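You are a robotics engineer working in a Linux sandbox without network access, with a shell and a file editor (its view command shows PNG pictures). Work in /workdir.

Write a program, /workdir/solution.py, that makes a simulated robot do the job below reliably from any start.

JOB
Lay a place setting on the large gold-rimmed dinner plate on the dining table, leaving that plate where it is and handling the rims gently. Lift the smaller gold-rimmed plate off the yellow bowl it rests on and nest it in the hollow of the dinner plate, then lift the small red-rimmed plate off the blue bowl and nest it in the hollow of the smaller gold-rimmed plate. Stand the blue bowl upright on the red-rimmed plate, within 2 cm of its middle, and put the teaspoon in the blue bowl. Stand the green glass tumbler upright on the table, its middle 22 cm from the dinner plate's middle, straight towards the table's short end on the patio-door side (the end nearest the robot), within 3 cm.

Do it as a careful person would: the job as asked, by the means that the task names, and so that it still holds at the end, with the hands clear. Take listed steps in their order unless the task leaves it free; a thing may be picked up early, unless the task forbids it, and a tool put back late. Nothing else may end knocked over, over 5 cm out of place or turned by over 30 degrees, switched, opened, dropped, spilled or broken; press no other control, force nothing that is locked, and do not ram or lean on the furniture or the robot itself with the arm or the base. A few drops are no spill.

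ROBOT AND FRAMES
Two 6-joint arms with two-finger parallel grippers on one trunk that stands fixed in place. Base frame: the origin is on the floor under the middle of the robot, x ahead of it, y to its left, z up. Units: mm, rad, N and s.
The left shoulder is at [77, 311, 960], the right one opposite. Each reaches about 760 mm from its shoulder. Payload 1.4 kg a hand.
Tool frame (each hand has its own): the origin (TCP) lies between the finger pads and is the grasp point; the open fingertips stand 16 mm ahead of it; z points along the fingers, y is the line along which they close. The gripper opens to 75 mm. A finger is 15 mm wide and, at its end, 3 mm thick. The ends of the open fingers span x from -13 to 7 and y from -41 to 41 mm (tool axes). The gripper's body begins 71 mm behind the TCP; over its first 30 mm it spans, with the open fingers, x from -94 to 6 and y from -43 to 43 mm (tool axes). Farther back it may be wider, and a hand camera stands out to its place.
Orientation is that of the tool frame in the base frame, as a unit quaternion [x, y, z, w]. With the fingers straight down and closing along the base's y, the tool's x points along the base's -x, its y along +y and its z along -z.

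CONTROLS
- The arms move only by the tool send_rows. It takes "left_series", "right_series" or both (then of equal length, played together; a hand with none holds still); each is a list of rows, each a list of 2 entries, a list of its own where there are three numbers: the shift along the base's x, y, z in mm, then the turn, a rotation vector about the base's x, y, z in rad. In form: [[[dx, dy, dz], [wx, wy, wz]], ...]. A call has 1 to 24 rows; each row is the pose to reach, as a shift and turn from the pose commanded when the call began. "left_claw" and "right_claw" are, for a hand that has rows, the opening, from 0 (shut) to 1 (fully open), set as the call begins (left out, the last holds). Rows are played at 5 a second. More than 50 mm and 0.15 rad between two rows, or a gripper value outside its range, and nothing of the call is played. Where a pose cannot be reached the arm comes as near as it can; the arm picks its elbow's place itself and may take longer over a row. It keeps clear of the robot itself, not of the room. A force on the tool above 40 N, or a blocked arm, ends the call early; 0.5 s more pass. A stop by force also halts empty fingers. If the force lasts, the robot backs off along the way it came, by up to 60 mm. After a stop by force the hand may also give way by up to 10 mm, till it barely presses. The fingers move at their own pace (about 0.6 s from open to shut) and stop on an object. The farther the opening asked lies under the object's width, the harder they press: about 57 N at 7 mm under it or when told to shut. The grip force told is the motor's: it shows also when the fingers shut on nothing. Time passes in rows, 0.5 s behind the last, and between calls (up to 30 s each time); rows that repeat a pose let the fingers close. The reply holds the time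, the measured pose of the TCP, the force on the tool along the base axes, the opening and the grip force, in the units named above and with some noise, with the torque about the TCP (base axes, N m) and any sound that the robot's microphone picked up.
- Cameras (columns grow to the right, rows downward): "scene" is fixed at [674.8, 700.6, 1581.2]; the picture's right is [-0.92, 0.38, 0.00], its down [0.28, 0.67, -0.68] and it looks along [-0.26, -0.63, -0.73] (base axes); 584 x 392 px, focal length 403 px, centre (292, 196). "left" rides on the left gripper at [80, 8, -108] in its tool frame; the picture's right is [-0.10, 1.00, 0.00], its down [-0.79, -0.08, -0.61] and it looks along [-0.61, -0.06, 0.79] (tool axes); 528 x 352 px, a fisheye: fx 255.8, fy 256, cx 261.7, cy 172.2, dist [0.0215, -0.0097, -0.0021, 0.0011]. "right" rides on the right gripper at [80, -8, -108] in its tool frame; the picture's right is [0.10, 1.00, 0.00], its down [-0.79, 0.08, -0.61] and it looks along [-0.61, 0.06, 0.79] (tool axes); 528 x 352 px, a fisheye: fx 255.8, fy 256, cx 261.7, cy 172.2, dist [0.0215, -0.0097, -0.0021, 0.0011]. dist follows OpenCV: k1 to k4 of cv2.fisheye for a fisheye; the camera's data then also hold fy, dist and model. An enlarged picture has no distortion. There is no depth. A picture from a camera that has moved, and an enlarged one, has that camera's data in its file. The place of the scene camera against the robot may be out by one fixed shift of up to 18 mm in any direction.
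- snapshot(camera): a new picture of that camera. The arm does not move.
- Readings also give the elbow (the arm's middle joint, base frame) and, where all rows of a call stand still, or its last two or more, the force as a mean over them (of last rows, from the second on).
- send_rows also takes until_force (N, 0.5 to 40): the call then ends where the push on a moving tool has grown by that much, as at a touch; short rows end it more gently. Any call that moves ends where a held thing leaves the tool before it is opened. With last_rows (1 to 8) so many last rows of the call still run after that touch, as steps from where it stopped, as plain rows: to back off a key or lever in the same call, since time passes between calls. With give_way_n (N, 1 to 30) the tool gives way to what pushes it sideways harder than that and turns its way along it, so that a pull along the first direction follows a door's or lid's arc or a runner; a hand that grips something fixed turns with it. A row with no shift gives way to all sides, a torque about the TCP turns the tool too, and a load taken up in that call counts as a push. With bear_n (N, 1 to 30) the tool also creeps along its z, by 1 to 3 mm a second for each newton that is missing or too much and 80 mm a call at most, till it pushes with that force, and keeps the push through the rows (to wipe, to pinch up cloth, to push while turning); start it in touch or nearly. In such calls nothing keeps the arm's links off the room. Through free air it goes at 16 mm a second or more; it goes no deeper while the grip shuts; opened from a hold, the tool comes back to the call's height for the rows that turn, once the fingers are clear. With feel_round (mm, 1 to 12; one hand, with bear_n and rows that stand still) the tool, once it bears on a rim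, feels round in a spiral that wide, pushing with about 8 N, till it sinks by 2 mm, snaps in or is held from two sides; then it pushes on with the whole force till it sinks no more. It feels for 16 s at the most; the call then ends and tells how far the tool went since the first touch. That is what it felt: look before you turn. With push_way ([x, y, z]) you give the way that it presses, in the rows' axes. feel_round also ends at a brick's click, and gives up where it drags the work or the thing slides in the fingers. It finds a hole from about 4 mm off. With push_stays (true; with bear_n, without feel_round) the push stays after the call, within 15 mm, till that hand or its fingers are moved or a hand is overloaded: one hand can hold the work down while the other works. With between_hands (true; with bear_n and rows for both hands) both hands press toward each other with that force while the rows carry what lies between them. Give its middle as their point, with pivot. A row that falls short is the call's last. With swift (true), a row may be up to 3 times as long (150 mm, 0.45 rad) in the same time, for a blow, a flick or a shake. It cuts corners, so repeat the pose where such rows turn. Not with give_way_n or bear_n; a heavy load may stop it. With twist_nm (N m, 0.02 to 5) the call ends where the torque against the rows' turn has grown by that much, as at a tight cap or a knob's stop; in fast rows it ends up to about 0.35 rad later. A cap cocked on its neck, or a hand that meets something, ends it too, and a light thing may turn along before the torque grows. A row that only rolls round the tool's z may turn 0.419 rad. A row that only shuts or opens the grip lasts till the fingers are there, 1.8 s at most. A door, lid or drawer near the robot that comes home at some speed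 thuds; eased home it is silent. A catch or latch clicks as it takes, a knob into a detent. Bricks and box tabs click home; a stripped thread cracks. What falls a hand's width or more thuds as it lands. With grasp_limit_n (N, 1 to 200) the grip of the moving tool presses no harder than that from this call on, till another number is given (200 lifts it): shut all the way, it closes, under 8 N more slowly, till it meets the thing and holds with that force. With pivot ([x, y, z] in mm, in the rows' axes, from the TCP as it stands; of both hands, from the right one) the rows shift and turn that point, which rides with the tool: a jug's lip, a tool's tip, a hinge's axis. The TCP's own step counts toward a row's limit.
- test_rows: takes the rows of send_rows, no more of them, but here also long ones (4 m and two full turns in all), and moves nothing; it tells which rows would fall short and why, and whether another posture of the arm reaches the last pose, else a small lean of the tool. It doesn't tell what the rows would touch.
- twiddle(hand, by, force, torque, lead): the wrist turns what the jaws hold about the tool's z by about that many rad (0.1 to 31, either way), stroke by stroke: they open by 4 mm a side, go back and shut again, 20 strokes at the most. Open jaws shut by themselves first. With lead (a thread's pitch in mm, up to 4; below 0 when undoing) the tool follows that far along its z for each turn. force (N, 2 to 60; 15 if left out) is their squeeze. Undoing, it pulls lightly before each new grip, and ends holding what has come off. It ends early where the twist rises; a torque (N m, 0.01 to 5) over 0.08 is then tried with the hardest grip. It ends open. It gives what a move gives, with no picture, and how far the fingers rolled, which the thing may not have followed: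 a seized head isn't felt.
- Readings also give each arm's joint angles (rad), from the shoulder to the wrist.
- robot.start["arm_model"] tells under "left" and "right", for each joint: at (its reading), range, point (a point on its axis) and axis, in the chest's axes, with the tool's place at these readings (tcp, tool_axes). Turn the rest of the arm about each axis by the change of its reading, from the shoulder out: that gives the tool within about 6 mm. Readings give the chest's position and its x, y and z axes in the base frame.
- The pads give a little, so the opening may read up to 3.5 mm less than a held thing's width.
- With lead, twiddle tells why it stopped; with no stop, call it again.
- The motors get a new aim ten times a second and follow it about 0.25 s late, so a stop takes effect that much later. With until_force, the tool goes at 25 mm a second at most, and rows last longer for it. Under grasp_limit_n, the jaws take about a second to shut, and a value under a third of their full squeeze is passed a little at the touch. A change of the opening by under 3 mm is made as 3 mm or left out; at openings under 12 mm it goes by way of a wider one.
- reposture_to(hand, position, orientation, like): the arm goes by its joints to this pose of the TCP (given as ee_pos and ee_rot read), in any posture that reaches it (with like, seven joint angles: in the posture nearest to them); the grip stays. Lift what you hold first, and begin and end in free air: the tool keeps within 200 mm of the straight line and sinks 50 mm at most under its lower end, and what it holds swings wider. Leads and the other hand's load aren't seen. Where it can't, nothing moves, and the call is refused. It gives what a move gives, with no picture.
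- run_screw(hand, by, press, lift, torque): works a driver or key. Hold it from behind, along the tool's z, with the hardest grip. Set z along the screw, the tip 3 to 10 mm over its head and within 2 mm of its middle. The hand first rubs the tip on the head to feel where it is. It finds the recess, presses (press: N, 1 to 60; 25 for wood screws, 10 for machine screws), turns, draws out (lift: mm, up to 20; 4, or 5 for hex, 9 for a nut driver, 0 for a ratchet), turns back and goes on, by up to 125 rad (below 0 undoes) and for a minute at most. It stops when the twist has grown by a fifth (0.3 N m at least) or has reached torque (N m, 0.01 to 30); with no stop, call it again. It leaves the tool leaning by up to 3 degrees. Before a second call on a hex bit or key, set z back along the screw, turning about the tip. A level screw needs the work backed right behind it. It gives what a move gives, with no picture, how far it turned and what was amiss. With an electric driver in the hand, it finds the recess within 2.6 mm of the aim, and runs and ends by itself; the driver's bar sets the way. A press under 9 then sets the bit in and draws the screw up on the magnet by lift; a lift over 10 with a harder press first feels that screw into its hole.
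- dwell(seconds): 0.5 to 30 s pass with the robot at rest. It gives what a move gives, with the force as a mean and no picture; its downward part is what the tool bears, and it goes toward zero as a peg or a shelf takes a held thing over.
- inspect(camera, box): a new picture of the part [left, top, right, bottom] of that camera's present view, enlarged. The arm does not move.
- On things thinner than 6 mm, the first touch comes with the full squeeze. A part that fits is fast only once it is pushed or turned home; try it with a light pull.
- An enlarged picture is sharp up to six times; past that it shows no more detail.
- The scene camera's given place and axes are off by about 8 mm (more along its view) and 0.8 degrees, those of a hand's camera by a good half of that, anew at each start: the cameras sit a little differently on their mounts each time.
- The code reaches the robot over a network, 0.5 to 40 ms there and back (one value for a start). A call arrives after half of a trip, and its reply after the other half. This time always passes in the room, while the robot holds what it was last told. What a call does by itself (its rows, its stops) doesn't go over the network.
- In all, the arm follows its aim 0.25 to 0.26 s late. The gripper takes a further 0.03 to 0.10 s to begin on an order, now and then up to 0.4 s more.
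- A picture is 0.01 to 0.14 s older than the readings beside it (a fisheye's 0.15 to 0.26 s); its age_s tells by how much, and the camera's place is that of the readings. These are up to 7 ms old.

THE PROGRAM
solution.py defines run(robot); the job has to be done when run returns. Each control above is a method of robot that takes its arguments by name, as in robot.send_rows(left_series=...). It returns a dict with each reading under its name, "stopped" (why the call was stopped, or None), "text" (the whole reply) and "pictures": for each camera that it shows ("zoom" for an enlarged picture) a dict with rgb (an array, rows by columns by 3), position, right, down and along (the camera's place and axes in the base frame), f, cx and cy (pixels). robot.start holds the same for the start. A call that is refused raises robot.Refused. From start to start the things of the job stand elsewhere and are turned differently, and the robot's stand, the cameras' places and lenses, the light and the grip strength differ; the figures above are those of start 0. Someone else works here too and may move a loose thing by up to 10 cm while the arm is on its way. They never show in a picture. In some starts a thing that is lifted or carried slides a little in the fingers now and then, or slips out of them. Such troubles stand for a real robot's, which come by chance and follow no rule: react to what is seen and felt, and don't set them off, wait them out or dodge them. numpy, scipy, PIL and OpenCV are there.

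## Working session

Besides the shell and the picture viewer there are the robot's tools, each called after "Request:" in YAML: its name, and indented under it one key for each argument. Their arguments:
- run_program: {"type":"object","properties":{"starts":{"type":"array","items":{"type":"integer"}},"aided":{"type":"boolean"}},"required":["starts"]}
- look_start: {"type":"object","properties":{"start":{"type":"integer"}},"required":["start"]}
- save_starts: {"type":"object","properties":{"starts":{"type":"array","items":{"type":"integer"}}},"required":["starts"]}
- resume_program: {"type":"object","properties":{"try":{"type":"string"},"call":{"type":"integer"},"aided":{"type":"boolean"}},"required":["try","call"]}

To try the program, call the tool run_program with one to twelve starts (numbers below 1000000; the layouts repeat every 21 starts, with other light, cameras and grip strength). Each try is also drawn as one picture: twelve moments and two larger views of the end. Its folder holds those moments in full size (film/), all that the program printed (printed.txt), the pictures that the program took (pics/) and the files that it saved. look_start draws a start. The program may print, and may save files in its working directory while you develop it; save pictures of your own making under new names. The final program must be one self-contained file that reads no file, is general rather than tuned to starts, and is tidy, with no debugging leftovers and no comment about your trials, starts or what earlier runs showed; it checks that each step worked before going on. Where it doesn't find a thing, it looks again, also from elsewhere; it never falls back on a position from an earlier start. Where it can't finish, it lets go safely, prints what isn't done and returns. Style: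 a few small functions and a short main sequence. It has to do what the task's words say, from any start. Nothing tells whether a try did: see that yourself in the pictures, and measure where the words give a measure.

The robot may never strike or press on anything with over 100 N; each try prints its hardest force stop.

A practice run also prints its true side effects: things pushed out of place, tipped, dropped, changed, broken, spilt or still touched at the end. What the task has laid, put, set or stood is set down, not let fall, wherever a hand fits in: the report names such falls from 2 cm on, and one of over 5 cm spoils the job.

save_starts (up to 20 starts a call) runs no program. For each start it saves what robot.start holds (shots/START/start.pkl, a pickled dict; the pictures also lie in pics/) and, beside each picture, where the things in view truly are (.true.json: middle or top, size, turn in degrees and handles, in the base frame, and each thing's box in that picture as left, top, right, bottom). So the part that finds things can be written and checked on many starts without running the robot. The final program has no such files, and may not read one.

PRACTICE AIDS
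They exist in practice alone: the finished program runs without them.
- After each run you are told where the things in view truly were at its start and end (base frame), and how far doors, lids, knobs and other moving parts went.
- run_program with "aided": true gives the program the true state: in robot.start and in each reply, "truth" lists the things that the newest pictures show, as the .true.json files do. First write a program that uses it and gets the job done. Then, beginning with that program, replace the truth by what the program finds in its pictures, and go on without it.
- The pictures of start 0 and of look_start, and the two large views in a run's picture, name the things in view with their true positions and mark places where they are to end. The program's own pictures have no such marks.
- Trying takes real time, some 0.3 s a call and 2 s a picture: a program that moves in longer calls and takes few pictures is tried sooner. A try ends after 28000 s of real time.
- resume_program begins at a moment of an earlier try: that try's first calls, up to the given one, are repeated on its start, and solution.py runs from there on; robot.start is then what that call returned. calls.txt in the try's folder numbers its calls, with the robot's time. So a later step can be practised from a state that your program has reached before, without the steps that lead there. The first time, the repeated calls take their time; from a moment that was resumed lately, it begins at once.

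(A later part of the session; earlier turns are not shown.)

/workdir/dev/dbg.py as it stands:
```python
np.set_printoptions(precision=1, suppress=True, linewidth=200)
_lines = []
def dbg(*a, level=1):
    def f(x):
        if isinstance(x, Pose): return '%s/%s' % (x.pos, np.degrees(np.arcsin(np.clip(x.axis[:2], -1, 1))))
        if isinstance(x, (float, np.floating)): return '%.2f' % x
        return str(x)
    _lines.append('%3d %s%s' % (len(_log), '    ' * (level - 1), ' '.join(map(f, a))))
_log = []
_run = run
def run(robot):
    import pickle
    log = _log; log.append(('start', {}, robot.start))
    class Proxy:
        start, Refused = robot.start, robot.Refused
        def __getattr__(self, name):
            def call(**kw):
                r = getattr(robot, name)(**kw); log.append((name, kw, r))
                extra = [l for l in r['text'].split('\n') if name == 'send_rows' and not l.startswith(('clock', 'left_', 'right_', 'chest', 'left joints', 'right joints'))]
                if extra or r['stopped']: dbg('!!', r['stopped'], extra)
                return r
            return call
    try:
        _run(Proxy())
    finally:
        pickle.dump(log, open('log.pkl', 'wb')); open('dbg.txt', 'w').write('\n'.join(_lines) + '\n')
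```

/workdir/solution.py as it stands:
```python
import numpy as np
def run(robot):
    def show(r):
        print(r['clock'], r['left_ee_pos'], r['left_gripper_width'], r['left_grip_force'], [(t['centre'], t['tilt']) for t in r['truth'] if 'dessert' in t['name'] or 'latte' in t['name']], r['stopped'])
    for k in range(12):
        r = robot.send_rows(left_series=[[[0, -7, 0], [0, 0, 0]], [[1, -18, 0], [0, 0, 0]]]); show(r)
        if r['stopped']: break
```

```bash
cd /workdir && dev/build.sh; wc -l solution.py dev/p*.py; cat dev/build.sh; cat dev/p0_head.py dev/p1_geom.py
```

```text
  1112 solution.py
    64 dev/p0_head.py
    92 dev/p1_geom.py
   277 dev/p2_vision.py
   176 dev/p3_hand.py
   169 dev/p4_table.py
   308 dev/p5_task.py
  2198 total
#!/bin/bash
cd /workdir; cat dev/p[0-5]*.py > dev/sol.py; echo 'def dbg(*a,**k): pass' >> dev/sol.py
cat dev/p[0-5]*.py dev/dbg.py > solution.py
"""Lays a place setting: two plates, the bowl and the teaspoon on the dinner plate, the tumbler beside it.

Lengths are in mm. A thing's pose is the middle of its foot, with z up through it.
"""
import itertools
from collections import namedtuple

import cv2
import numpy as np
from scipy.optimize import least_squares
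from scipy.spatial.transform import Rotation

UP = np.array([0.0, 0.0, 1.0])
TABLE = 770.0
BEAM_FRONT, BEAM_TOP = 145, 865  # the beam that carries the arms
BARRED = 1000  # the cost of a pose that must not be used

GOLD, RED, BLUE, GREEN = (0.5, 0.5, -1), (1, -0.8, -0.2), (-0.7, -0.3, 1), (-0.7, 1, -0.3)

# ring: radius and height of the circle where the white inside meets the coloured rim.
Thing = namedtuple("Thing", "name radius height colour ring", defaults=(None, None))
DINNER = Thing("dinner plate", 130, 21.2, GOLD, (113.1, 15.9))
DESSERT = Thing("smaller gold-rimmed plate", 100, 16.6, GOLD, (87, 12.5))
SIDE = Thing("red-rimmed plate", 85, 15.3, RED, (73.95, 11.5))
BOWL = Thing("blue bowl", 72, 63.5, BLUE, (69.25, 63))
YELLOW = Thing("yellow bowl", 65, 81, GOLD, (62.5, 80.5))
SPOON = Thing("teaspoon", 68, 7)
GLASS = Thing("green tumbler", 30, 85)
PLATTER = Thing("pewter dish", 265, 79)
PLATES = DINNER, DESSERT, SIDE
FLOOR, RIM_SLOPE, GLASS_FOOT = 4.3, 18, 25.5

# The job, in its order: where each thing goes from which base, how wide the fingers open for it and how hard they hold.
Step = namedtuple("Step", "base offset opening squeeze")
STEPS = {DESSERT: Step(DINNER, FLOOR * UP, 20, 35),
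         SIDE: Step(DESSERT, FLOOR * UP, 18, 35),
         BOWL: Step(SIDE, FLOOR * UP, 26, 35),
         SPOON: Step(BOWL, FLOOR * UP, 28, 25),
         GLASS: Step(DINNER, np.array([0, -220, 0]), 75, 25)}

# Outlines of the spoon's handle and head; x runs from its middle towards the head.
_ALONG, _ROUND = np.linspace(28, -67.5, 96), np.linspace(-2.9, 2.9, 100)
_HALF_WIDTH = np.interp(_ALONG, [-67.5, -59, -35, 8], [0, 6.3, 5.8, 2.8])
SPOON_PARTS = (np.c_[np.r_[_ALONG, _ALONG[::-1]], np.r_[_HALF_WIDTH, -_HALF_WIDTH[::-1]], np.full(192, 2)],
               np.c_[48 + 19.5 * np.cos(_ROUND), 13 * np.sin(_ROUND), np.full(100, 6.5)])
SPOON_MARGIN = 88 * np.cos(1.08 * _ROUND) + 1j * (28 + 8 * np.cos(_ROUND)) * np.sin(1.08 * _ROUND)

# Outline of one open finger in tool axes, as straight pieces.
FINGER = np.array([[[6.2, 40.2, 13.9], [6.6, 44.1, -9.1]], [[6.7, 45.3, -14.2], [8.7, 59.1, -53]],
                   [[-48.1, 39.4, -35.6], [-16.7, 37.6, 1.9]], [[5.1, 38.6, 16], [5.5, 39.4, 16]]])
TIP = np.array([-1.0, 0.0, 16.0])
FULL_OPENING = 75.0

# For each joint: how far its aim must lead it against friction and, at most, a load; how far its reading may be off.
FRICTION = np.radians([0.2, 0.55, 0.42, 0.33, 0.32, 0.3])
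MOST_SAG = np.radians([0.5, 2, 3, 8, 8, 3])
PLAY = np.radians([1, 0.8, 0.8, 3.5, 3.5, 3.5])
FIRST_DOUBT = np.diag([30, 30, 12, *PLAY]) ** 2


class Setback(Exception):
    """A step did not work out; it may be tried again."""


# ---------------------------------------------------------------- geometry

def unit(v):
    v = np.asarray(v, float)
    return v / np.maximum(np.linalg.norm(v, axis=-1, keepdims=True), 1e-12)


def turn(vector):
    return cv2.Rodrigues(np.asarray(vector, float))[0]


def turn_vector(matrix):
    return cv2.Rodrigues(np.ascontiguousarray(matrix))[0].ravel()


def turn_between(a, b):
    axis = np.cross(a, b)
    return turn(unit(axis) * np.arctan2(np.linalg.norm(axis), np.dot(a, b)))


def tilt_of(axis):
    return np.degrees(np.arccos(np.clip(axis[2], -1, 1)))


def apart(a, b):
    """Distance as seen from above."""
    return np.hypot(a[0] - b[0], a[1] - b[1])


def in_reach(places):
    """Whether places lie on the stretch of table that the arms can work on."""
    return (np.abs(places[..., 0] - 480) < 320) & (np.abs(places[..., 1]) < 500)


def circle(radius, height, count):
    a = np.linspace(0, 2 * np.pi, count, endpoint=False)
    return np.column_stack([radius * np.cos(a), radius * np.sin(a), np.full(count, height)])


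def attitude(heading, pitch, roll=0):
    """Tool axes with the fingers along heading, pitch below level; at roll 0 they close sideways (degrees)."""
    heading, pitch, roll = np.radians([heading, pitch, roll])
    return turn(heading * UP) @ turn([0, np.pi / 2 + pitch, 0]) @ turn(roll * UP)


class Pose:
    """A place and a set of axes; a @ b chains two poses, a(points) carries points."""

    def __init__(self, pos=(0, 0, 0), rot=np.eye(3)):
        self.pos, self.rot = np.array(pos, float), np.array(rot, float)

    def __matmul__(self, other):
        return Pose(self(other.pos), self.rot @ other.rot)

    def __call__(self, points):
        return np.asarray(points) @ self.rot.T + self.pos

    @property
    def axis(self):
        return self.rot[:, 2]

    @property
    def heading(self):
        return unit(self.axis * [1, 1, 0])

    def inverse(self):
        return Pose(-self.pos @ self.rot, self.rot.T)

    def moved(self, shift=(0, 0, 0), vector=(0, 0, 0)):
        return Pose(self.pos + shift, turn(vector) @ self.rot)

    def step_to(self, other):
        return other.pos - self.pos, turn_vector(other.rot @ self.rot.T)

    def distance(self, other):
        """Length of the step to another pose, with a turn counted as 250 mm a radian."""
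        return max(np.linalg.norm(self.step_to(other), axis=1) * [1, 250])

    def backed(self, distance):
        return self.moved(-distance * self.axis)

    def turned_about(self, point, vector):
        return Pose(point + turn(vector) @ (self.pos - point), turn(vector) @ self.rot)

    def towards(self, other, part):
        shift, vector = self.step_to(other)
        return self.moved(part * shift, part * vector)


MIDDLE = Pose([480, 0, TABLE])
```

```bash
cd /workdir && cat dev/p2_vision.py
```

```text
# ---------------------------------------------------------------- seeing

# seen: how much of the outline the picture bears out (0 to 1). doubt: covariance of the shift and the lean.
Sighting = namedtuple("Sighting", "pose seen doubt", defaults=(None, 0, None))


class View:
    """A picture with the pose (x right, y down, z ahead) and the lens of its camera."""

    def __init__(self, picture, camera=None):
        self.rgb = picture["rgb"].astype(np.float32)
        axes = Rotation.from_matrix([picture["right"], picture["down"], picture["along"]])
        self.camera = camera or Pose(picture["position"], axes.as_matrix().T)
        self.focal = np.array([picture["f"], picture.get("fy", picture["f"])])
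        self.middle = np.array([picture["cx"], picture["cy"]]) - 0.5
        self.angles = np.linspace(0, 1.5, 1500)
        if picture.get("model") == "fisheye":
            self.radii = self.angles * np.polyval([*picture["dist"][::-1], 1], self.angles ** 2)
        else:
            self.radii = np.tan(self.angles)

    def pixels(self, points):
        v = self.camera.inverse()(points)
        angle = np.arctan2(np.linalg.norm(v[..., :2], axis=-1), v[..., 2])
        return unit(v[..., :2]) * np.interp(angle, self.angles, self.radii)[..., None] * self.focal + self.middle

    def rays(self, pixels):
        v = (pixels - self.middle) / self.focal
        angle = np.interp(np.linalg.norm(v, axis=-1), self.radii, self.angles)[..., None]
        return np.concatenate([unit(v) * np.sin(angle), np.cos(angle)], -1) @ self.camera.rot.T

    def tone(self, colour):
        return self.rgb @ np.float32(colour)

    def tint(self, colour):
        """How much of the colour each pixel has, whatever its brightness."""
        return self.tone(colour) / (self.rgb.max(2) + 20)


def sample(image, pixels):
    flat = pixels.reshape(-1, pixels.shape[-2], 2).astype(np.float32)
    values = cv2.remap(image, flat, None, cv2.INTER_LINEAR, borderMode=cv2.BORDER_CONSTANT, borderValue=[np.nan] * 3)
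    return values.reshape(pixels.shape[:-1] + image.shape[2:])


def across(spots):
    """Unit normals of a line of pixels."""
    return unit(np.gradient(spots, axis=-2) @ [[0, 1], [-1, 0]])


def edges(image, spots, normals, reach):
    """Where along each normal the image rises most steeply, and by how much."""
    steps = np.arange(-reach - 2, reach + 2.1, 0.5)
    line = sample(image, spots[:, None] + steps[:, None] * normals[:, None])
    rise = np.nan_to_num(line[:, 6:] - line[:, :-6] + line[:, 4:-2] - line[:, 2:-4])
    best = rise[:, 1:-1].argmax(1) + 1
    before, peak, after = (rise[np.arange(len(spots)), best + k] for k in (-1, 0, 1))
    offset = steps[best + 3] + 0.25 * np.clip((after - before) / np.maximum(2 * peak - before - after, 1e-6), -1, 1)
    return spots + offset[:, None] * normals, peak * (peak >= before) * (peak >= after)


def fit_outline(outline, x, spread, found, normals, good, slack):
    """The parameters x, of about this spread around 0, that lay outline(x) on the good found edge points."""
    def misfit(x):
        off = ((outline(x) - found) * normals).sum(1)[good] / slack
        return np.r_[np.sign(off) * np.sqrt(np.log1p(off ** 2)), x / spread]
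    fit = least_squares(misfit, x, x_scale=spread, max_nfev=15)
    return fit.x, np.sum(np.abs(fit.fun[:-len(x)]) < 1.2) / len(found), np.linalg.inv(fit.jac.T @ fit.jac)


def changed(pose, x):
    """The pose shifted by x[:3] and leant by x[3:]."""
    return pose.moved(x[:3], [x[3], x[4], 0])


def circle_on_rays(rays, radius):
    """Centre (from the camera) and normal of the most level circle of this radius that the rays touch."""
    frame = turn_between(UP, unit(rays.mean(0)))
    v = rays @ frame
    (x, y), sizes, angle = cv2.fitEllipseDirect(np.float32(1000 * v[:, :2] / np.maximum(v[:, 2:], 0.1)))
    a, b = np.fmax(sizes, 1)
    to_unit = np.diag([2 / a, 2 / b, 1]) @ turn(-np.radians(angle) * UP) @ [[1000, 0, -x], [0, 1000, -y], [0, 0, 1]]
    (l3, l2, l1), e = np.linalg.eigh(np.nan_to_num(to_unit.T @ np.diag([1, 1, -1]) @ to_unit))
    ahead = frame @ e[:, 0] * np.sign(e[2, 0]) * np.sqrt((l2 - l3) / (l1 - l3 + 1e-9))
    aside = frame @ e[:, 2] * np.sqrt((l1 - l2) / (l1 - l3 + 1e-9))
    aside *= -np.sign(aside[2])
    return radius / np.sqrt(max(-l1 * l3, 1e-9)) * (l3 * aside + l1 * ahead), -(aside + ahead)


def circle_guesses(view, tint, radius, height):
    """Poses of a round thing whose circle at this height runs along some edge of the picture."""
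    smooth = np.clip(128 + 200 * cv2.GaussianBlur(tint, (0, 0), 1), 0, 255).astype(np.uint8)
    for chain in cv2.findContours(cv2.Canny(smooth, 20, 45, L2gradient=True), cv2.RETR_LIST, cv2.CHAIN_APPROX_NONE)[0]:
        rays, length = view.rays(chain[:, 0]), len(chain)
        while length > 70:
            for first in range(0, len(rays) - length + 1, length // 2):
                centre, normal = circle_on_rays(rays[first:first + length], radius)
                if normal[2] > 0.6:
                    yield Pose(view.camera.pos + centre - height * normal, turn_between(UP, normal))
            length //= 2


def find_dish(view, dish, plausible, guess=None):
    """Finds a plate or bowl by the edge between its white inside and its coloured rim."""
    tint, tone = view.tint(dish.colour), view.tone(dish.colour)
    ring, rim = circle(*dish.ring, 120), circle(max(dish.ring[0] + 2, 0.97 * dish.radius), dish.height, 120)

    def support(pose):
        spots = view.pixels(pose(ring[::3]))
        return np.clip(edges(tint, spots, across(spots), 2)[1], 0, 0.3).mean()

    def refine(pose):
        def outline(x):
            return view.pixels(changed(pose, x)(ring))
        x = np.zeros(5)
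        for reach in (8, 4, 2, 2):
            spots = outline(x)
            normals = across(spots)
            found, peak = edges(tint, spots, normals, reach)
            rim_shows = ((view.pixels(changed(pose, x)(rim)) - spots) * normals).sum(1) > 1.2
            good = rim_shows & (peak > max(0.08, 0.3 * np.percentile(peak, 85)))
            found = edges(tone, found, normals, 1)[0] - 0.15 * normals
            x, seen, doubt = fit_outline(outline, x, np.array([100, 100, 100, 1, 1]), found, normals, good, reach / 4)
        return Sighting(changed(pose, x), seen, doubt)

    guesses = sorted(filter(plausible, circle_guesses(view, tint, *dish.ring)), key=support)[-5:]
    fits = map(refine, guesses + ([guess] if guess else []))
    return max((fit for fit in fits if plausible(fit.pose)), key=lambda fit: fit.seen, default=Sighting())


def bearing(view, pose, seen, height):
    """A sighting that tells only in which direction from the camera a thing's middle lies."""
    ray = np.r_[unit(pose(height * UP) - view.camera.pos), 0, 0]
    return Sighting(pose, seen, 30 ** 2 * np.outer(ray, ray) + np.diag([0.1, 0.1, 0.1, 1, 1]))


def silhouette(view, pose, corners, count):
    """Points of a convex body, in its own axes, that are evenly spread along its silhouette."""
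    spots = view.pixels(pose(corners))
    hull = cv2.convexHull(np.float32(spots), returnPoints=False).ravel()
    hull = np.r_[hull, hull[0]]
    run = np.r_[0, np.cumsum(np.linalg.norm(np.diff(spots[hull], axis=0), axis=1))]
    return np.column_stack([np.interp(np.linspace(0, run[-1], count), run, c) for c in corners[hull].T])


def find_glass(view, around, reach):
    """Pose of the tumbler near a pose, from its green silhouette, and the part of that silhouette seen."""
    places = around(np.mgrid[-reach:reach + 1:7, -reach:reach + 1:7, 0:1].reshape(3, -1).T)
    aside = unit(np.cross(places - view.camera.pos, around.axis))
    ahead = np.cross(around.axis, aside)
    tint = cv2.GaussianBlur(view.tint(GREEN), (0, 0), 0.7)
    green = np.clip((tint - np.median(tint) - 0.02) / 0.1, 0, 1)

    def greenness(offsets):
        points = np.stack([places + a * aside + b * ahead + c * around.axis for a, b, c in offsets], 1)
        return np.nan_to_num(sample(green, view.pixels(points))).mean(1)

    inside = greenness(itertools.product((-18, 0, 18), (-10, 10), (15, 45, 80)))
    outside = greenness([*itertools.product((-40, 40), [0], (15, 45, 80)), (0, 45, 90), (0, -40, 0)])
    start, x = Pose(places[((inside - outside) * in_reach(places)).argmax()], around.rot), np.zeros(5)
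    corners = np.vstack([circle(GLASS_FOOT, 3, 40), circle(GLASS.radius, GLASS.height, 40)])
    scale = view.focal[0] / np.linalg.norm(start.pos - view.camera.pos)

    def outline(x):
        return view.pixels(changed(start, x)(points))

    for slack in (8, 5, 3, 3):
        points = silhouette(view, changed(start, x), corners, 80)
        normals = across(outline(x))
        found, peak = edges(green, outline(x), normals, np.clip(round(slack * scale), 2, 30))
        x, seen, _ = fit_outline(outline, x, np.array([50, 50, 2, 0.001, 0.001]), found, normals, peak > 0.25,
                                 max(0.8, slack * scale / 3))
    return bearing(view, changed(start, x), seen, GLASS.height / 2)


def edge_field(view, plane, reach, step):
    """Edge directions (doubled angles, as complex numbers of length up to 1) on a square of a plane."""
    ticks = np.arange(-reach, reach + step, step)
    spots = view.pixels(plane(np.dstack([*np.meshgrid(ticks, ticks), np.zeros((len(ticks),) * 2)])))
    light = np.log(cv2.GaussianBlur(view.rgb, (0, 0), 0.7) + 10)
    field = 0
    for mix in ((0.33, 0.33, 0.33), (-1, -1, 2)):
        down, right = np.gradient(cv2.GaussianBlur(sample(light @ np.float32(mix), spots), (0, 0), 0.7), step)
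        field = field + np.nan_to_num(right + 1j * down) ** 2
    return ticks, field / (np.abs(field) + 0.012 ** 2)


def mean_along(field, line, weights):
    """For every cell of a field, the weighted mean along a line (cells as complex numbers) laid around it."""
    half = int(np.abs(line).max()) + 1
    kernel = np.zeros((2 * half + 1,) * 2, np.float32)
    np.add.at(kernel, tuple(np.rint([line.imag, line.real]).astype(int) + half), weights / len(line))
    return cv2.filter2D(np.float32(field), -1, kernel, borderType=cv2.BORDER_CONSTANT)


def match_spoon(view, plane, reach, step, headings, wary):
    """The pose in a plane at which the edges run best along the spoon's outline, and how well (up to 1).

    With wary, sharp edges around the outline count against it.
    """
    ticks, field = edge_field(view, plane, reach + 75, step)
    eye = unit(plane.inverse()(view.camera.pos))
    best = -1, None
    for heading in np.radians(headings):
        score = np.exp(-4 * wary * mean_along(np.abs(field) ** 4, SPOON_MARGIN * np.exp(1j * heading) / step, 1))
        for part in SPOON_PARTS:
            line = (part @ turn(heading * UP).T - part[:, 2:] * eye / max(eye[2], 0.5)) @ [1, 1j, 0] / step
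            facing = -np.exp(2j * np.angle(np.gradient(line)))
            score *= np.maximum(mean_along(field.real, line, facing.real) + mean_along(field.imag, line, facing.imag), 0)
        _, top, _, (column, row) = cv2.minMaxLoc(score)
        if top > best[0]:
            best = top, plane @ Pose([ticks[column], ticks[row], 0], turn(heading * UP))
    return best[1], np.sqrt(best[0])


def find_spoon(view, around, reach):
    """Pose of the spoon (x towards its head) in the plane of a pose near it, and how well it matches."""
    rough, match = match_spoon(view, around, reach, 1.6, range(0, 360, 4), True)
    return bearing(view, match_spoon(view, rough, 5, 0.6, range(-5, 6), False)[0], match, 0)


def find_platter(views):
    """Pose of the big dark dish, from the step in brightness along its rim."""
    places = np.mgrid[300:760:10, 500:950:10, TABLE:TABLE + 1].reshape(3, -1).T
    score = 0
    for view in views:
        inside, outside = (sample(view.rgb.mean(2), view.pixels(places[:, None] + circle(radius, PLATTER.height, 60)))
                           for radius in (PLATTER.radius - 15, PLATTER.radius + 15))
        score += np.nansum(np.clip(outside - inside, -30, 80), axis=1)
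    return Pose(places[score.argmax()])


def find(view, thing, around, reach, rise=30):
    """The sighting of a thing within reach of a pose and at most rise above it, or None."""
    def plausible(pose):
        top = TABLE + 45 if thing in (DINNER, YELLOW) else around.pos[2] + rise
        return apart(pose.pos, around.pos) < reach and TABLE - 45 < pose.pos[2] < top

    if thing is SPOON:
        found, enough = find_spoon(view, around, min(reach, 360)), 0.56
    elif thing is GLASS:
        found, enough = find_glass(view, around, reach), 0.45
    else:
        found, enough = find_dish(view, thing, plausible, around), 0.4
    dbg('find', thing.name, found.pose, found.seen, level=2)
    return found if found.seen >= enough else None


def find_mount(view, grey):
    """The hand camera's true pose in tool axes, from the outline of the open fingers."""
    points = np.linspace(FINGER[:, 0], FINGER[:, 1], 8, axis=1)
    points = np.concatenate([points[:, ::-1], points * [1, -1, 1]])

    def mount(x):
        return view.camera @ Pose(x[:3], turn(x[3:]))

    def pieces(x):
        return view.pixels((view.camera @ mount(x).inverse())(points))

    def outline(x):
        return pieces(x).reshape(-1, 2)

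    def best_shift(depth):
        spots = outline(np.r_[0, 0, depth, 0, 0, 0]) + shifts[:, None]
        contrast = np.nan_to_num(sample(grey, spots + 2 * normals) - sample(grey, spots - 2 * normals))
        score = np.clip(contrast, -20, 40).mean(1)
        return score.max(), np.r_[-0.5 * shifts[score.argmax()], depth, 0, 0, 0]

    shifts = np.mgrid[-24:25, -24:25].reshape(2, -1).T
    normals = across(pieces(np.zeros(6))).reshape(-1, 2)
    x = max(map(best_shift, range(-36, 37, 3)), key=lambda b: b[0])[1]
    for reach in (4, 3, 2, 2):
        found, peak = edges(grey, outline(x), normals, reach)
        x, seen, _ = fit_outline(outline, x, np.array([6, 6, 20, 0.003, 0.003, 0.01]), found, normals, peak > 25, reach / 4)
    return mount(x), seen
```

```bash
cd /workdir && cat dev/p3_hand.py dev/p4_table.py
```

```text
# ---------------------------------------------------------------- moving

class Chain:
    """Kinematics of one arm: a swivel, three joints that bend in its plane, a sideways joint and a roll."""

    def __init__(self, start, side):
        model = {key: np.array(value, float) for key, value in start["arm_model"][side].items()}
        base, shoulder, _, elbow, wrist, sideways, rolling = model["point"] + start["chest position"]
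        tool = Pose(model["tcp"] + start["chest position"], model["tool_axes"].T)
        knuckle = rolling + tool.axis * ((sideways - rolling) @ tool.axis)
        self.base, self.shoulder = np.r_[base[:2], shoulder[2]], apart(base, shoulder)
        self.knuckle = tool.inverse()(knuckle)
        self.links = np.linalg.norm([elbow - shoulder, wrist - elbow, knuckle - wrist], axis=1)
        self.limits = model["range"][[0, 1, 3, 4, 5, 6]].T
        self.limits[:, 2] += np.arccos(unit(elbow - shoulder) @ unit(wrist - elbow)) - model["at"][3]
        self.limits[:, 4] -= np.pi / 2

    def forward(self, joints):
        """The tool's pose, and points along the forearm and the wrist."""
        swivel, leans = turn(joints[0] * UP), np.cumsum(joints[1:4])
        links = self.links[:, None] * np.column_stack([np.sin(leans), np.zeros(3), np.cos(leans)])
        elbow, wrist, knuckle = self.base + (np.cumsum(links, axis=0) + [self.shoulder, 0, 0]) @ swivel.T
        bent = swivel @ turn([0, leans[2], 0])
        rot = bent @ turn([joints[4], 0, 0]) @ turn(joints[5] * UP)
        return Pose(knuckle - rot @ self.knuckle, rot), np.vstack([np.linspace(elbow, wrist, 5), knuckle - 68 * bent[:, 0]])

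    def inverse(self, pose):
        """The joint angles for a pose, whether within their limits or not."""
        x, y, z = pose(self.knuckle) - self.base
        swivel = np.arctan2(y, x)
        rot = turn(-swivel * UP) @ pose.rot
        lean = np.arctan2(rot[0, 2], rot[2, 2]) % (2 * np.pi)
        upper, fore, last = self.links
        out, up = np.hypot(x, y) - self.shoulder - last * np.sin(lean), z - last * np.cos(lean)
        elbow = np.arccos(np.clip((out ** 2 + up ** 2 - upper ** 2 - fore ** 2) / (2 * upper * fore), -1, 1))
        shoulder = np.arctan2(out, up) - np.arctan2(fore * np.sin(elbow), upper + fore * np.cos(elbow))
        return np.array([swivel, shoulder, elbow, lean - shoulder - elbow,
                         -np.arcsin(np.clip(rot[1, 2], -1, 1)), np.arctan2(rot[1, 0], rot[1, 1])])

    def slack(self, joints):
        """Degrees left till a joint is at its end or the arm is stretched."""
        return np.degrees(min(*(joints - self.limits[0]), *(self.limits[1] - joints), joints[2] - 0.2))


class Hand:
    """One arm. Its pose is the reading plus the errors that its pictures of known things reveal."""

    def __init__(self, robot, side):
        self.robot, self.side, self.outward = robot, side, 1 if side == "left" else -1
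        self.chain = Chain(robot.start, side)
        self.errors = np.zeros(9)  # a shift, then an angle for each joint
        self.doubt = FIRST_DOUBT.copy()
        self.strain, self.sag = np.zeros((2, 6))  # how far the aim leads each joint, against friction and a load
        self.read(robot.start)
        self.aim, self.sighted_at, self.shut = self.reading, self.joints, False
        self.mount = self.reading.inverse() @ View(robot.start["pictures"][side]).camera

    def read(self, reply):
        self.reading = Pose(reply[f"{self.side}_ee_pos"], Rotation.from_quat(reply[f"{self.side}_ee_rot"]).as_matrix())
        self.joints = self.chain.inverse(self.reading)
        self.width = reply[f"{self.side}_gripper_width"]
        self.force = np.array(reply[f"{self.side}_wrist_force"])  # DBG

    @property
    def pose(self):
        return self.pose_with(self.errors)

    @property
    def holding(self):
        return self.shut and self.width > 0.8

    def pose_with(self, errors):
        return self.chain.forward(self.joints + errors[3:])[0].moved(errors[:3])

    def joints_for(self, pose):
        return self.chain.inverse(pose.moved(-self.errors[:3])) - self.errors[3:]

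    def look(self):
        return View(self.robot.snapshot(camera=self.side)["pictures"][self.side], self.pose @ self.mount)

    def learn(self, sighting, true):
        """Updates the errors, as a Kalman filter, from where the hand's camera saw a thing; False if far from true."""
        def miss_with(errors):
            seen = self.pose_with(errors) @ self.pose.inverse() @ sighting.pose
            return np.r_[true.pos - seen.pos, np.cross(seen.axis, true.axis)[:2]]

        self.doubt += min(1, np.abs(self.joints - self.sighted_at).sum()) * np.diag([1, 1, 1] + [0.007] * 6) ** 2
        self.sighted_at, miss = self.joints, miss_with(self.errors)
        effect = np.array([miss - miss_with(self.errors + step) for step in 1e-4 * np.eye(9)]).T / 1e-4
        noise = 3 * sighting.doubt / sighting.seen ** 4 + np.diag([0.7, 0.7, 0.7, 0.005, 0.005]) ** 2
        weight = np.linalg.inv(effect @ self.doubt @ effect.T + noise)
        dbg('learn', self.side, 'miss', miss[:3], np.degrees(miss[3:]), 'seen', sighting.seen, 'sd', np.sqrt(np.diag(noise))[:3], 'chi', miss @ weight @ miss, level=2)
        if miss @ weight @ miss > 25:
            self.doubt += FIRST_DOUBT / 8
            return False
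        gain = self.doubt @ effect.T @ weight
        self.errors += gain @ miss
        self.doubt -= gain @ effect @ self.doubt
        dbg('errors', self.errors[:3], np.degrees(self.errors[3:]), level=3)
        return True

    def balls(self, joints, opening):
        """Balls (x, y, z, radius) that cover the fingers, and others that cover the rest of hand and forearm."""
        fingers = [(x, side * (opening / 2 + thick - 3), z, 3) for side in (-1, 1) for z, thick, back in
                   ((12, 4, -8), (-11, 8, -25), (-35, 17, -48), (-58, 25, -88)) for x in (4, back / 2, back)]
        body = [(x, y, -77, 10) for x in (-86, -44, -2) for y in (-38, 0, 38)]
        body += [(-44, 0, z, 31) for z in (-105, -140, -175)] + [(-85, 0, -100, 18), (20, 0, -112, 8), (50, 0, -114, 8)]
        body += [(87, 8 * self.outward, -117, 22)]
        tool, arm = self.chain.forward(joints + self.errors[3:])
        tool = tool.moved(self.errors[:3])
        fingers, body = (np.c_[tool(part[:, :3]), part[:, 3]] for part in (np.array(fingers), np.array(body)))
        return fingers, np.vstack([body, np.c_[arm + self.errors[:3], np.full(len(arm), 45)]])

    def follow(self, path, opening=None, **options):
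        """Plays a path of joint angles, one row each, leaning into each joint's friction."""
        if opening is not None:
            options[f"{self.side}_claw"], self.shut = opening / FULL_OPENING, opening == 0
        aims = [self.aim]
        for last, joints in zip([self.joints, *path], path):
            self.strain = np.clip(self.strain + 3 * (joints - last), -FRICTION, FRICTION)
            aim = self.chain.forward(np.clip(joints + self.strain + self.sag, *self.chain.limits))[0]
            aims += [aims[-1].towards(aim, part) for part in np.linspace(0, 1, 2 + int(aims[-1].distance(aim) / 36))[1:]]
        for batch in np.array_split(aims[1:], (len(aims) + 22) // 24):
            options[f"{self.side}_series"] = np.array([self.aim.step_to(aim) for aim in batch]).tolist()
            reply = self.robot.send_rows(**options)
            self.read(reply)
            self.aim = batch[-1]
            if reply["stopped"]:
                self.aim, self.sag = self.reading, np.zeros(6)
                raise Setback(reply["stopped"])

    def swing(self, joints, **options):
        """Moves by the joints, which keeps every pose on the way within reach."""
        rows = np.abs(joints - self.joints) @ [14, 14, 10, 7, 7, 7]
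        self.follow([self.joints + part * (joints - self.joints) for part in eased(rows)], **options)

    def glide(self, goal, pace=20, **options):
        """Moves straight towards a pose, at about pace mm a row."""
        start = self.pose
        self.follow([self.joints_for(start.towards(goal, part)) for part in eased(start.distance(goal) / pace)], **options)
        dbg('go', self.pose.step_to(goal)[0], np.degrees(self.pose.step_to(goal)[1]), self.force, self.width, level=3)

    def go(self, goal, within=3, **options):
        """Glides to a pose, then makes up for what the soft joints leave over."""
        for _ in range(4):
            self.glide(goal, **options)
            shift, vector = self.pose.step_to(goal)
            if np.hypot(np.linalg.norm(shift), 80 * np.linalg.norm(vector)) < within:
                return
            self.sag = np.clip(self.sag + 0.8 * (self.joints_for(goal) - self.joints), -MOST_SAG, MOST_SAG)

    def land(self, goal):
        """Brings a load down on something at a known height, which takes over half of its weight."""
        self.go(goal.moved(4 * UP), within=2.5, pace=4)
        self.sag /= 2
        self.glide(goal.moved(-UP), pace=2)

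    def sink(self, most):
        """Goes down in small steps, at most so far, till something holds the hand up."""
        start = self.pose
        for depth in range(4, int(most) + 1, 4):
            self.glide(start.moved(-depth * UP))
            if self.pose.pos[2] - (start.pos[2] - depth) > 4.5:
                return

    def grip(self, opening, **options):
        self.sag = np.zeros(6)
        self.follow([self.joints] * 4, opening, **options)


def eased(rows):
    """The parts of a way at which about so many rows end, setting off and arriving softly."""
    time = np.linspace(0, 1, 3 + int(rows))[1:]
    return time - 0.06 * np.sin(2 * np.pi * time)


# ---------------------------------------------------------------- the table and what is on it

class Table:
    """Keeps track of the things, in the frame of the levelled scene camera, and moves the hands between them."""

    def __init__(self, robot):
        self.robot = robot
        self.hands = Hand(robot, "left"), Hand(robot, "right")
        self.scene = View(robot.start["pictures"]["scene"])
        self.where = {}

    def view(self, place=None, reach=0):
        """A picture of the scene camera, whole or enlarged around a place."""
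        if place is not None:
            spots = self.scene.pixels(place + np.vstack([circle(reach, height, 16) for height in (-10, 90)]))
            size = np.array(self.scene.rgb.shape[1::-1])
            low, high = np.clip(spots.min(0), 0, size), np.clip(spots.max(0), 0, size)
            if min(high - low) > 30:
                reply = self.robot.inspect(camera="scene", box=[int(v) for v in (*low, *high)])
                return View(reply["pictures"]["zoom"], self.scene.camera)
        return View(self.robot.snapshot(camera="scene")["pictures"]["scene"], self.scene.camera)

    def spot(self, thing, around, reach, view=None, rise=30):
        """Looks for a thing within reach of a pose; notes and gives its pose if it is there."""
        found = find(view or self.view(around.pos, thing.radius + reach), thing, around, reach, rise)
        if found:
            self.where[thing] = found.pose
        return found and found.pose

    def glance(self, thing):
        """Looks for a thing with the scene camera: where it was, then around there, then all over the table."""
        last = self.where.get(thing)
        if last and self.spot(thing, last, 25):
            return self.where[thing]
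        found = last and self.spot(thing, last, 130) or self.spot(thing, MIDDLE, 600, self.view(), rise=125)
        return found and (self.spot(thing, found, 25) or found)

    def locate(self, thing):
        """Finds a thing, if need be with the arms out of the way or with their own cameras."""
        if self.glance(thing) or (self.park(*self.hands) and self.glance(thing)):
            return self.where[thing]
        for hand in self.hands:
            for lookout in lookouts(hand):
                self.travel(hand, lookout)
                if self.spot(thing, Pose([*lookout.pos[:2] + [80, 0], TABLE]), 300, hand.look(), rise=125):
                    self.park(hand)
                    return self.where[thing]
            self.park(hand)
        raise Setback(f"the {thing.name} is nowhere to be seen")

    def look_over(self):
        """Brings up to date where the things are that an arm could knock over."""
        self.glance(GLASS)
        for plate, bowl in ((DESSERT, YELLOW), (SIDE, BOWL)):
            if self.raised(plate):
                self.glance(plate)
            if self.raised(plate):
                self.where[bowl] = Pose([*self.where[plate].pos[:2], TABLE])
            else:
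                self.glance(bowl)

    def raised(self, plate):
        return plate in self.where and self.where[plate].pos[2] > TABLE + 45

    def sight(self, hand, thing, view=None, least=0.5):
        """Corrects the hand's pose by a thing of known place; tells whether its camera saw the thing there."""
        view, true = view or hand.look(), self.where[thing]
        view.camera = hand.pose @ hand.mount
        reach = 15 + 0.2 * np.linalg.norm(true.pos - view.camera.pos)
        found = find(view, thing, true, reach, reach)
        return bool(found) and found.seen > least and hand.learn(found, true)

    def survey(self):
        """Levels the scene camera on the dinner plate, finds the things, and sets up the hands' cameras."""
        for hand in self.hands:
            hand.glide(hand.pose.moved([-20, 0, 80]))
            self.park(hand)
        dinner = self.locate(DINNER)
        level = Pose([*dinner.pos[:2], TABLE], turn_between(dinner.axis, UP)) @ Pose(-dinner.pos)
        self.scene.camera = level @ self.scene.camera
        self.where = {DINNER: level @ dinner,
                      PLATTER: find_platter([self.view(), View(self.robot.start["pictures"]["left"])])}
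        dbg('platter', self.where[PLATTER])
        for plate in (DESSERT, SIDE):
            self.glance(plate)
        for hand, plate in zip(self.hands, (DESSERT, SIDE)):
            self.set_up(hand, (plate, DINNER))
            self.park(hand)

    def set_up(self, hand, plates):
        """Finds how the hand's camera sits and how the arm errs, from several pictures of fingers and plates."""
        given, greys, sighted = hand.mount, [], 0
        for lookout in lookouts(hand):
            self.travel(hand, lookout)
            view = hand.look()
            greys.append(view.rgb.mean(2))
            view.camera = given
            mount, seen = find_mount(view, np.mean(greys, axis=0))
            dbg('mount', hand.side, (given.inverse() @ mount).pos, seen)
            if seen > 0.7:
                hand.mount = mount
                sighted += sum(self.sight(hand, plate, view, 0.72) for plate in plates if self.glance(plate))
            if seen > 0.85 and min(sighted, len(greys)) > 1:
                return

    def gaps(self, balls, spare=()):
        """How far the balls stay from each thing, leaving out the spare ones."""
        gaps = []
        for thing, pose in self.where.items():
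            if thing not in spare and thing is not SPOON:
                out = np.linalg.norm(balls[:, :2] - pose.pos[:2], axis=1) - thing.radius
                over = balls[:, 2] - pose.pos[2] - thing.height - thing.radius * np.hypot(*pose.axis[:2])
                outside = np.hypot(np.maximum(out, 0), np.maximum(over, 0)) + np.minimum(np.maximum(out, over), 0)
                hollow = thing is BOWL and SPOON in spare
                gaps.append(np.min(np.where(hollow & (out < 0), np.hypot(out, over), outside) - balls[:, 3]))
        return gaps

    def risk(self, hand, pose, opening, near):
        """The cost of a pose of the hand: 0 with room all round, BARRED and more if out of reach or in collision.

        The fingers may come close to the near things; the first of these is the one to be held.
        """
        joints = hand.joints_for(pose)
        slack = hand.chain.slack(joints)
        if slack < 0:
            return BARRED - slack
        fingers, body = hand.balls(joints, opening)
        beam = np.maximum(body[:, 0] - hand.errors[0] - BEAM_FRONT, body[:, 2] - BEAM_TOP) - body[:, 3]
        cloth = body[:, 2] - body[:, 3] - TABLE
        other_arm = hand.outward * body[:, 1] - body[:, 3] + 260
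        limits = [beam.min(), 3 * cloth.min(), other_arm.min(), 2 * slack]
        return crowding(self.gaps(fingers, near) + self.gaps(body, near[:1]) + limits)

    def travel(self, hand, goal):
        """Takes the open hand to about a pose, rising over what is in the way."""
        def route(height):
            poses = [Pose([*p.pos[:2], height], p.rot) for p in (hand.pose, goal) if p.pos[2] < height - 15] + [goal]
            return [np.clip(hand.joints_for(p), *(hand.chain.limits + [[0.03], [-0.03]])) for p in poses]

        def crowded(stops):
            way = np.vstack([np.linspace(a, b, 12)[1:] for a, b in zip([hand.joints] + stops, stops)])
            balls = np.vstack([part for joints in way for part in hand.balls(joints, FULL_OPENING)])
            return crowding(self.gaps(balls) + [np.min(balls[:, 2] - balls[:, 3]) - TABLE])

        routes = [route(TABLE + height) for height in (0, 140, 190, 240, 290)]
        hand.sag = np.zeros(6)
        for stop in min(enumerate(routes), key=lambda r: 2 * r[0] + crowded(r[1]))[1]:
            hand.swing(stop, opening=FULL_OPENING)

    def park(self, *hands):
        """Takes hands out of the way; tells whether any had to move."""
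        homes = {h: Pose([230, 350 * h.outward, TABLE + 230], attitude(15 * h.outward, 85)) for h in hands}
        away = [hand for hand in hands if np.linalg.norm(hand.pose.pos - homes[hand].pos) > 50]
        for hand in away:
            self.travel(hand, homes[hand])
        return bool(away)


def crowding(gaps):
    gaps = np.array(gaps)
    return np.sum(np.maximum(30 - gaps, 0) ** 2 / 15 + BARRED * (gaps < 0))


def lookouts(hand):
    """Poses from which a hand's camera overlooks its side of the table."""
    return [Pose([x, y * hand.outward, TABLE + z], attitude(heading * hand.outward, pitch)) for x, y, z, heading, pitch in
            ((330, 230, 230, -25, 88), (380, 130, 210, -25, 72), (260, 130, 220, -20, 95), (300, 330, 230, 0, 92))]
```

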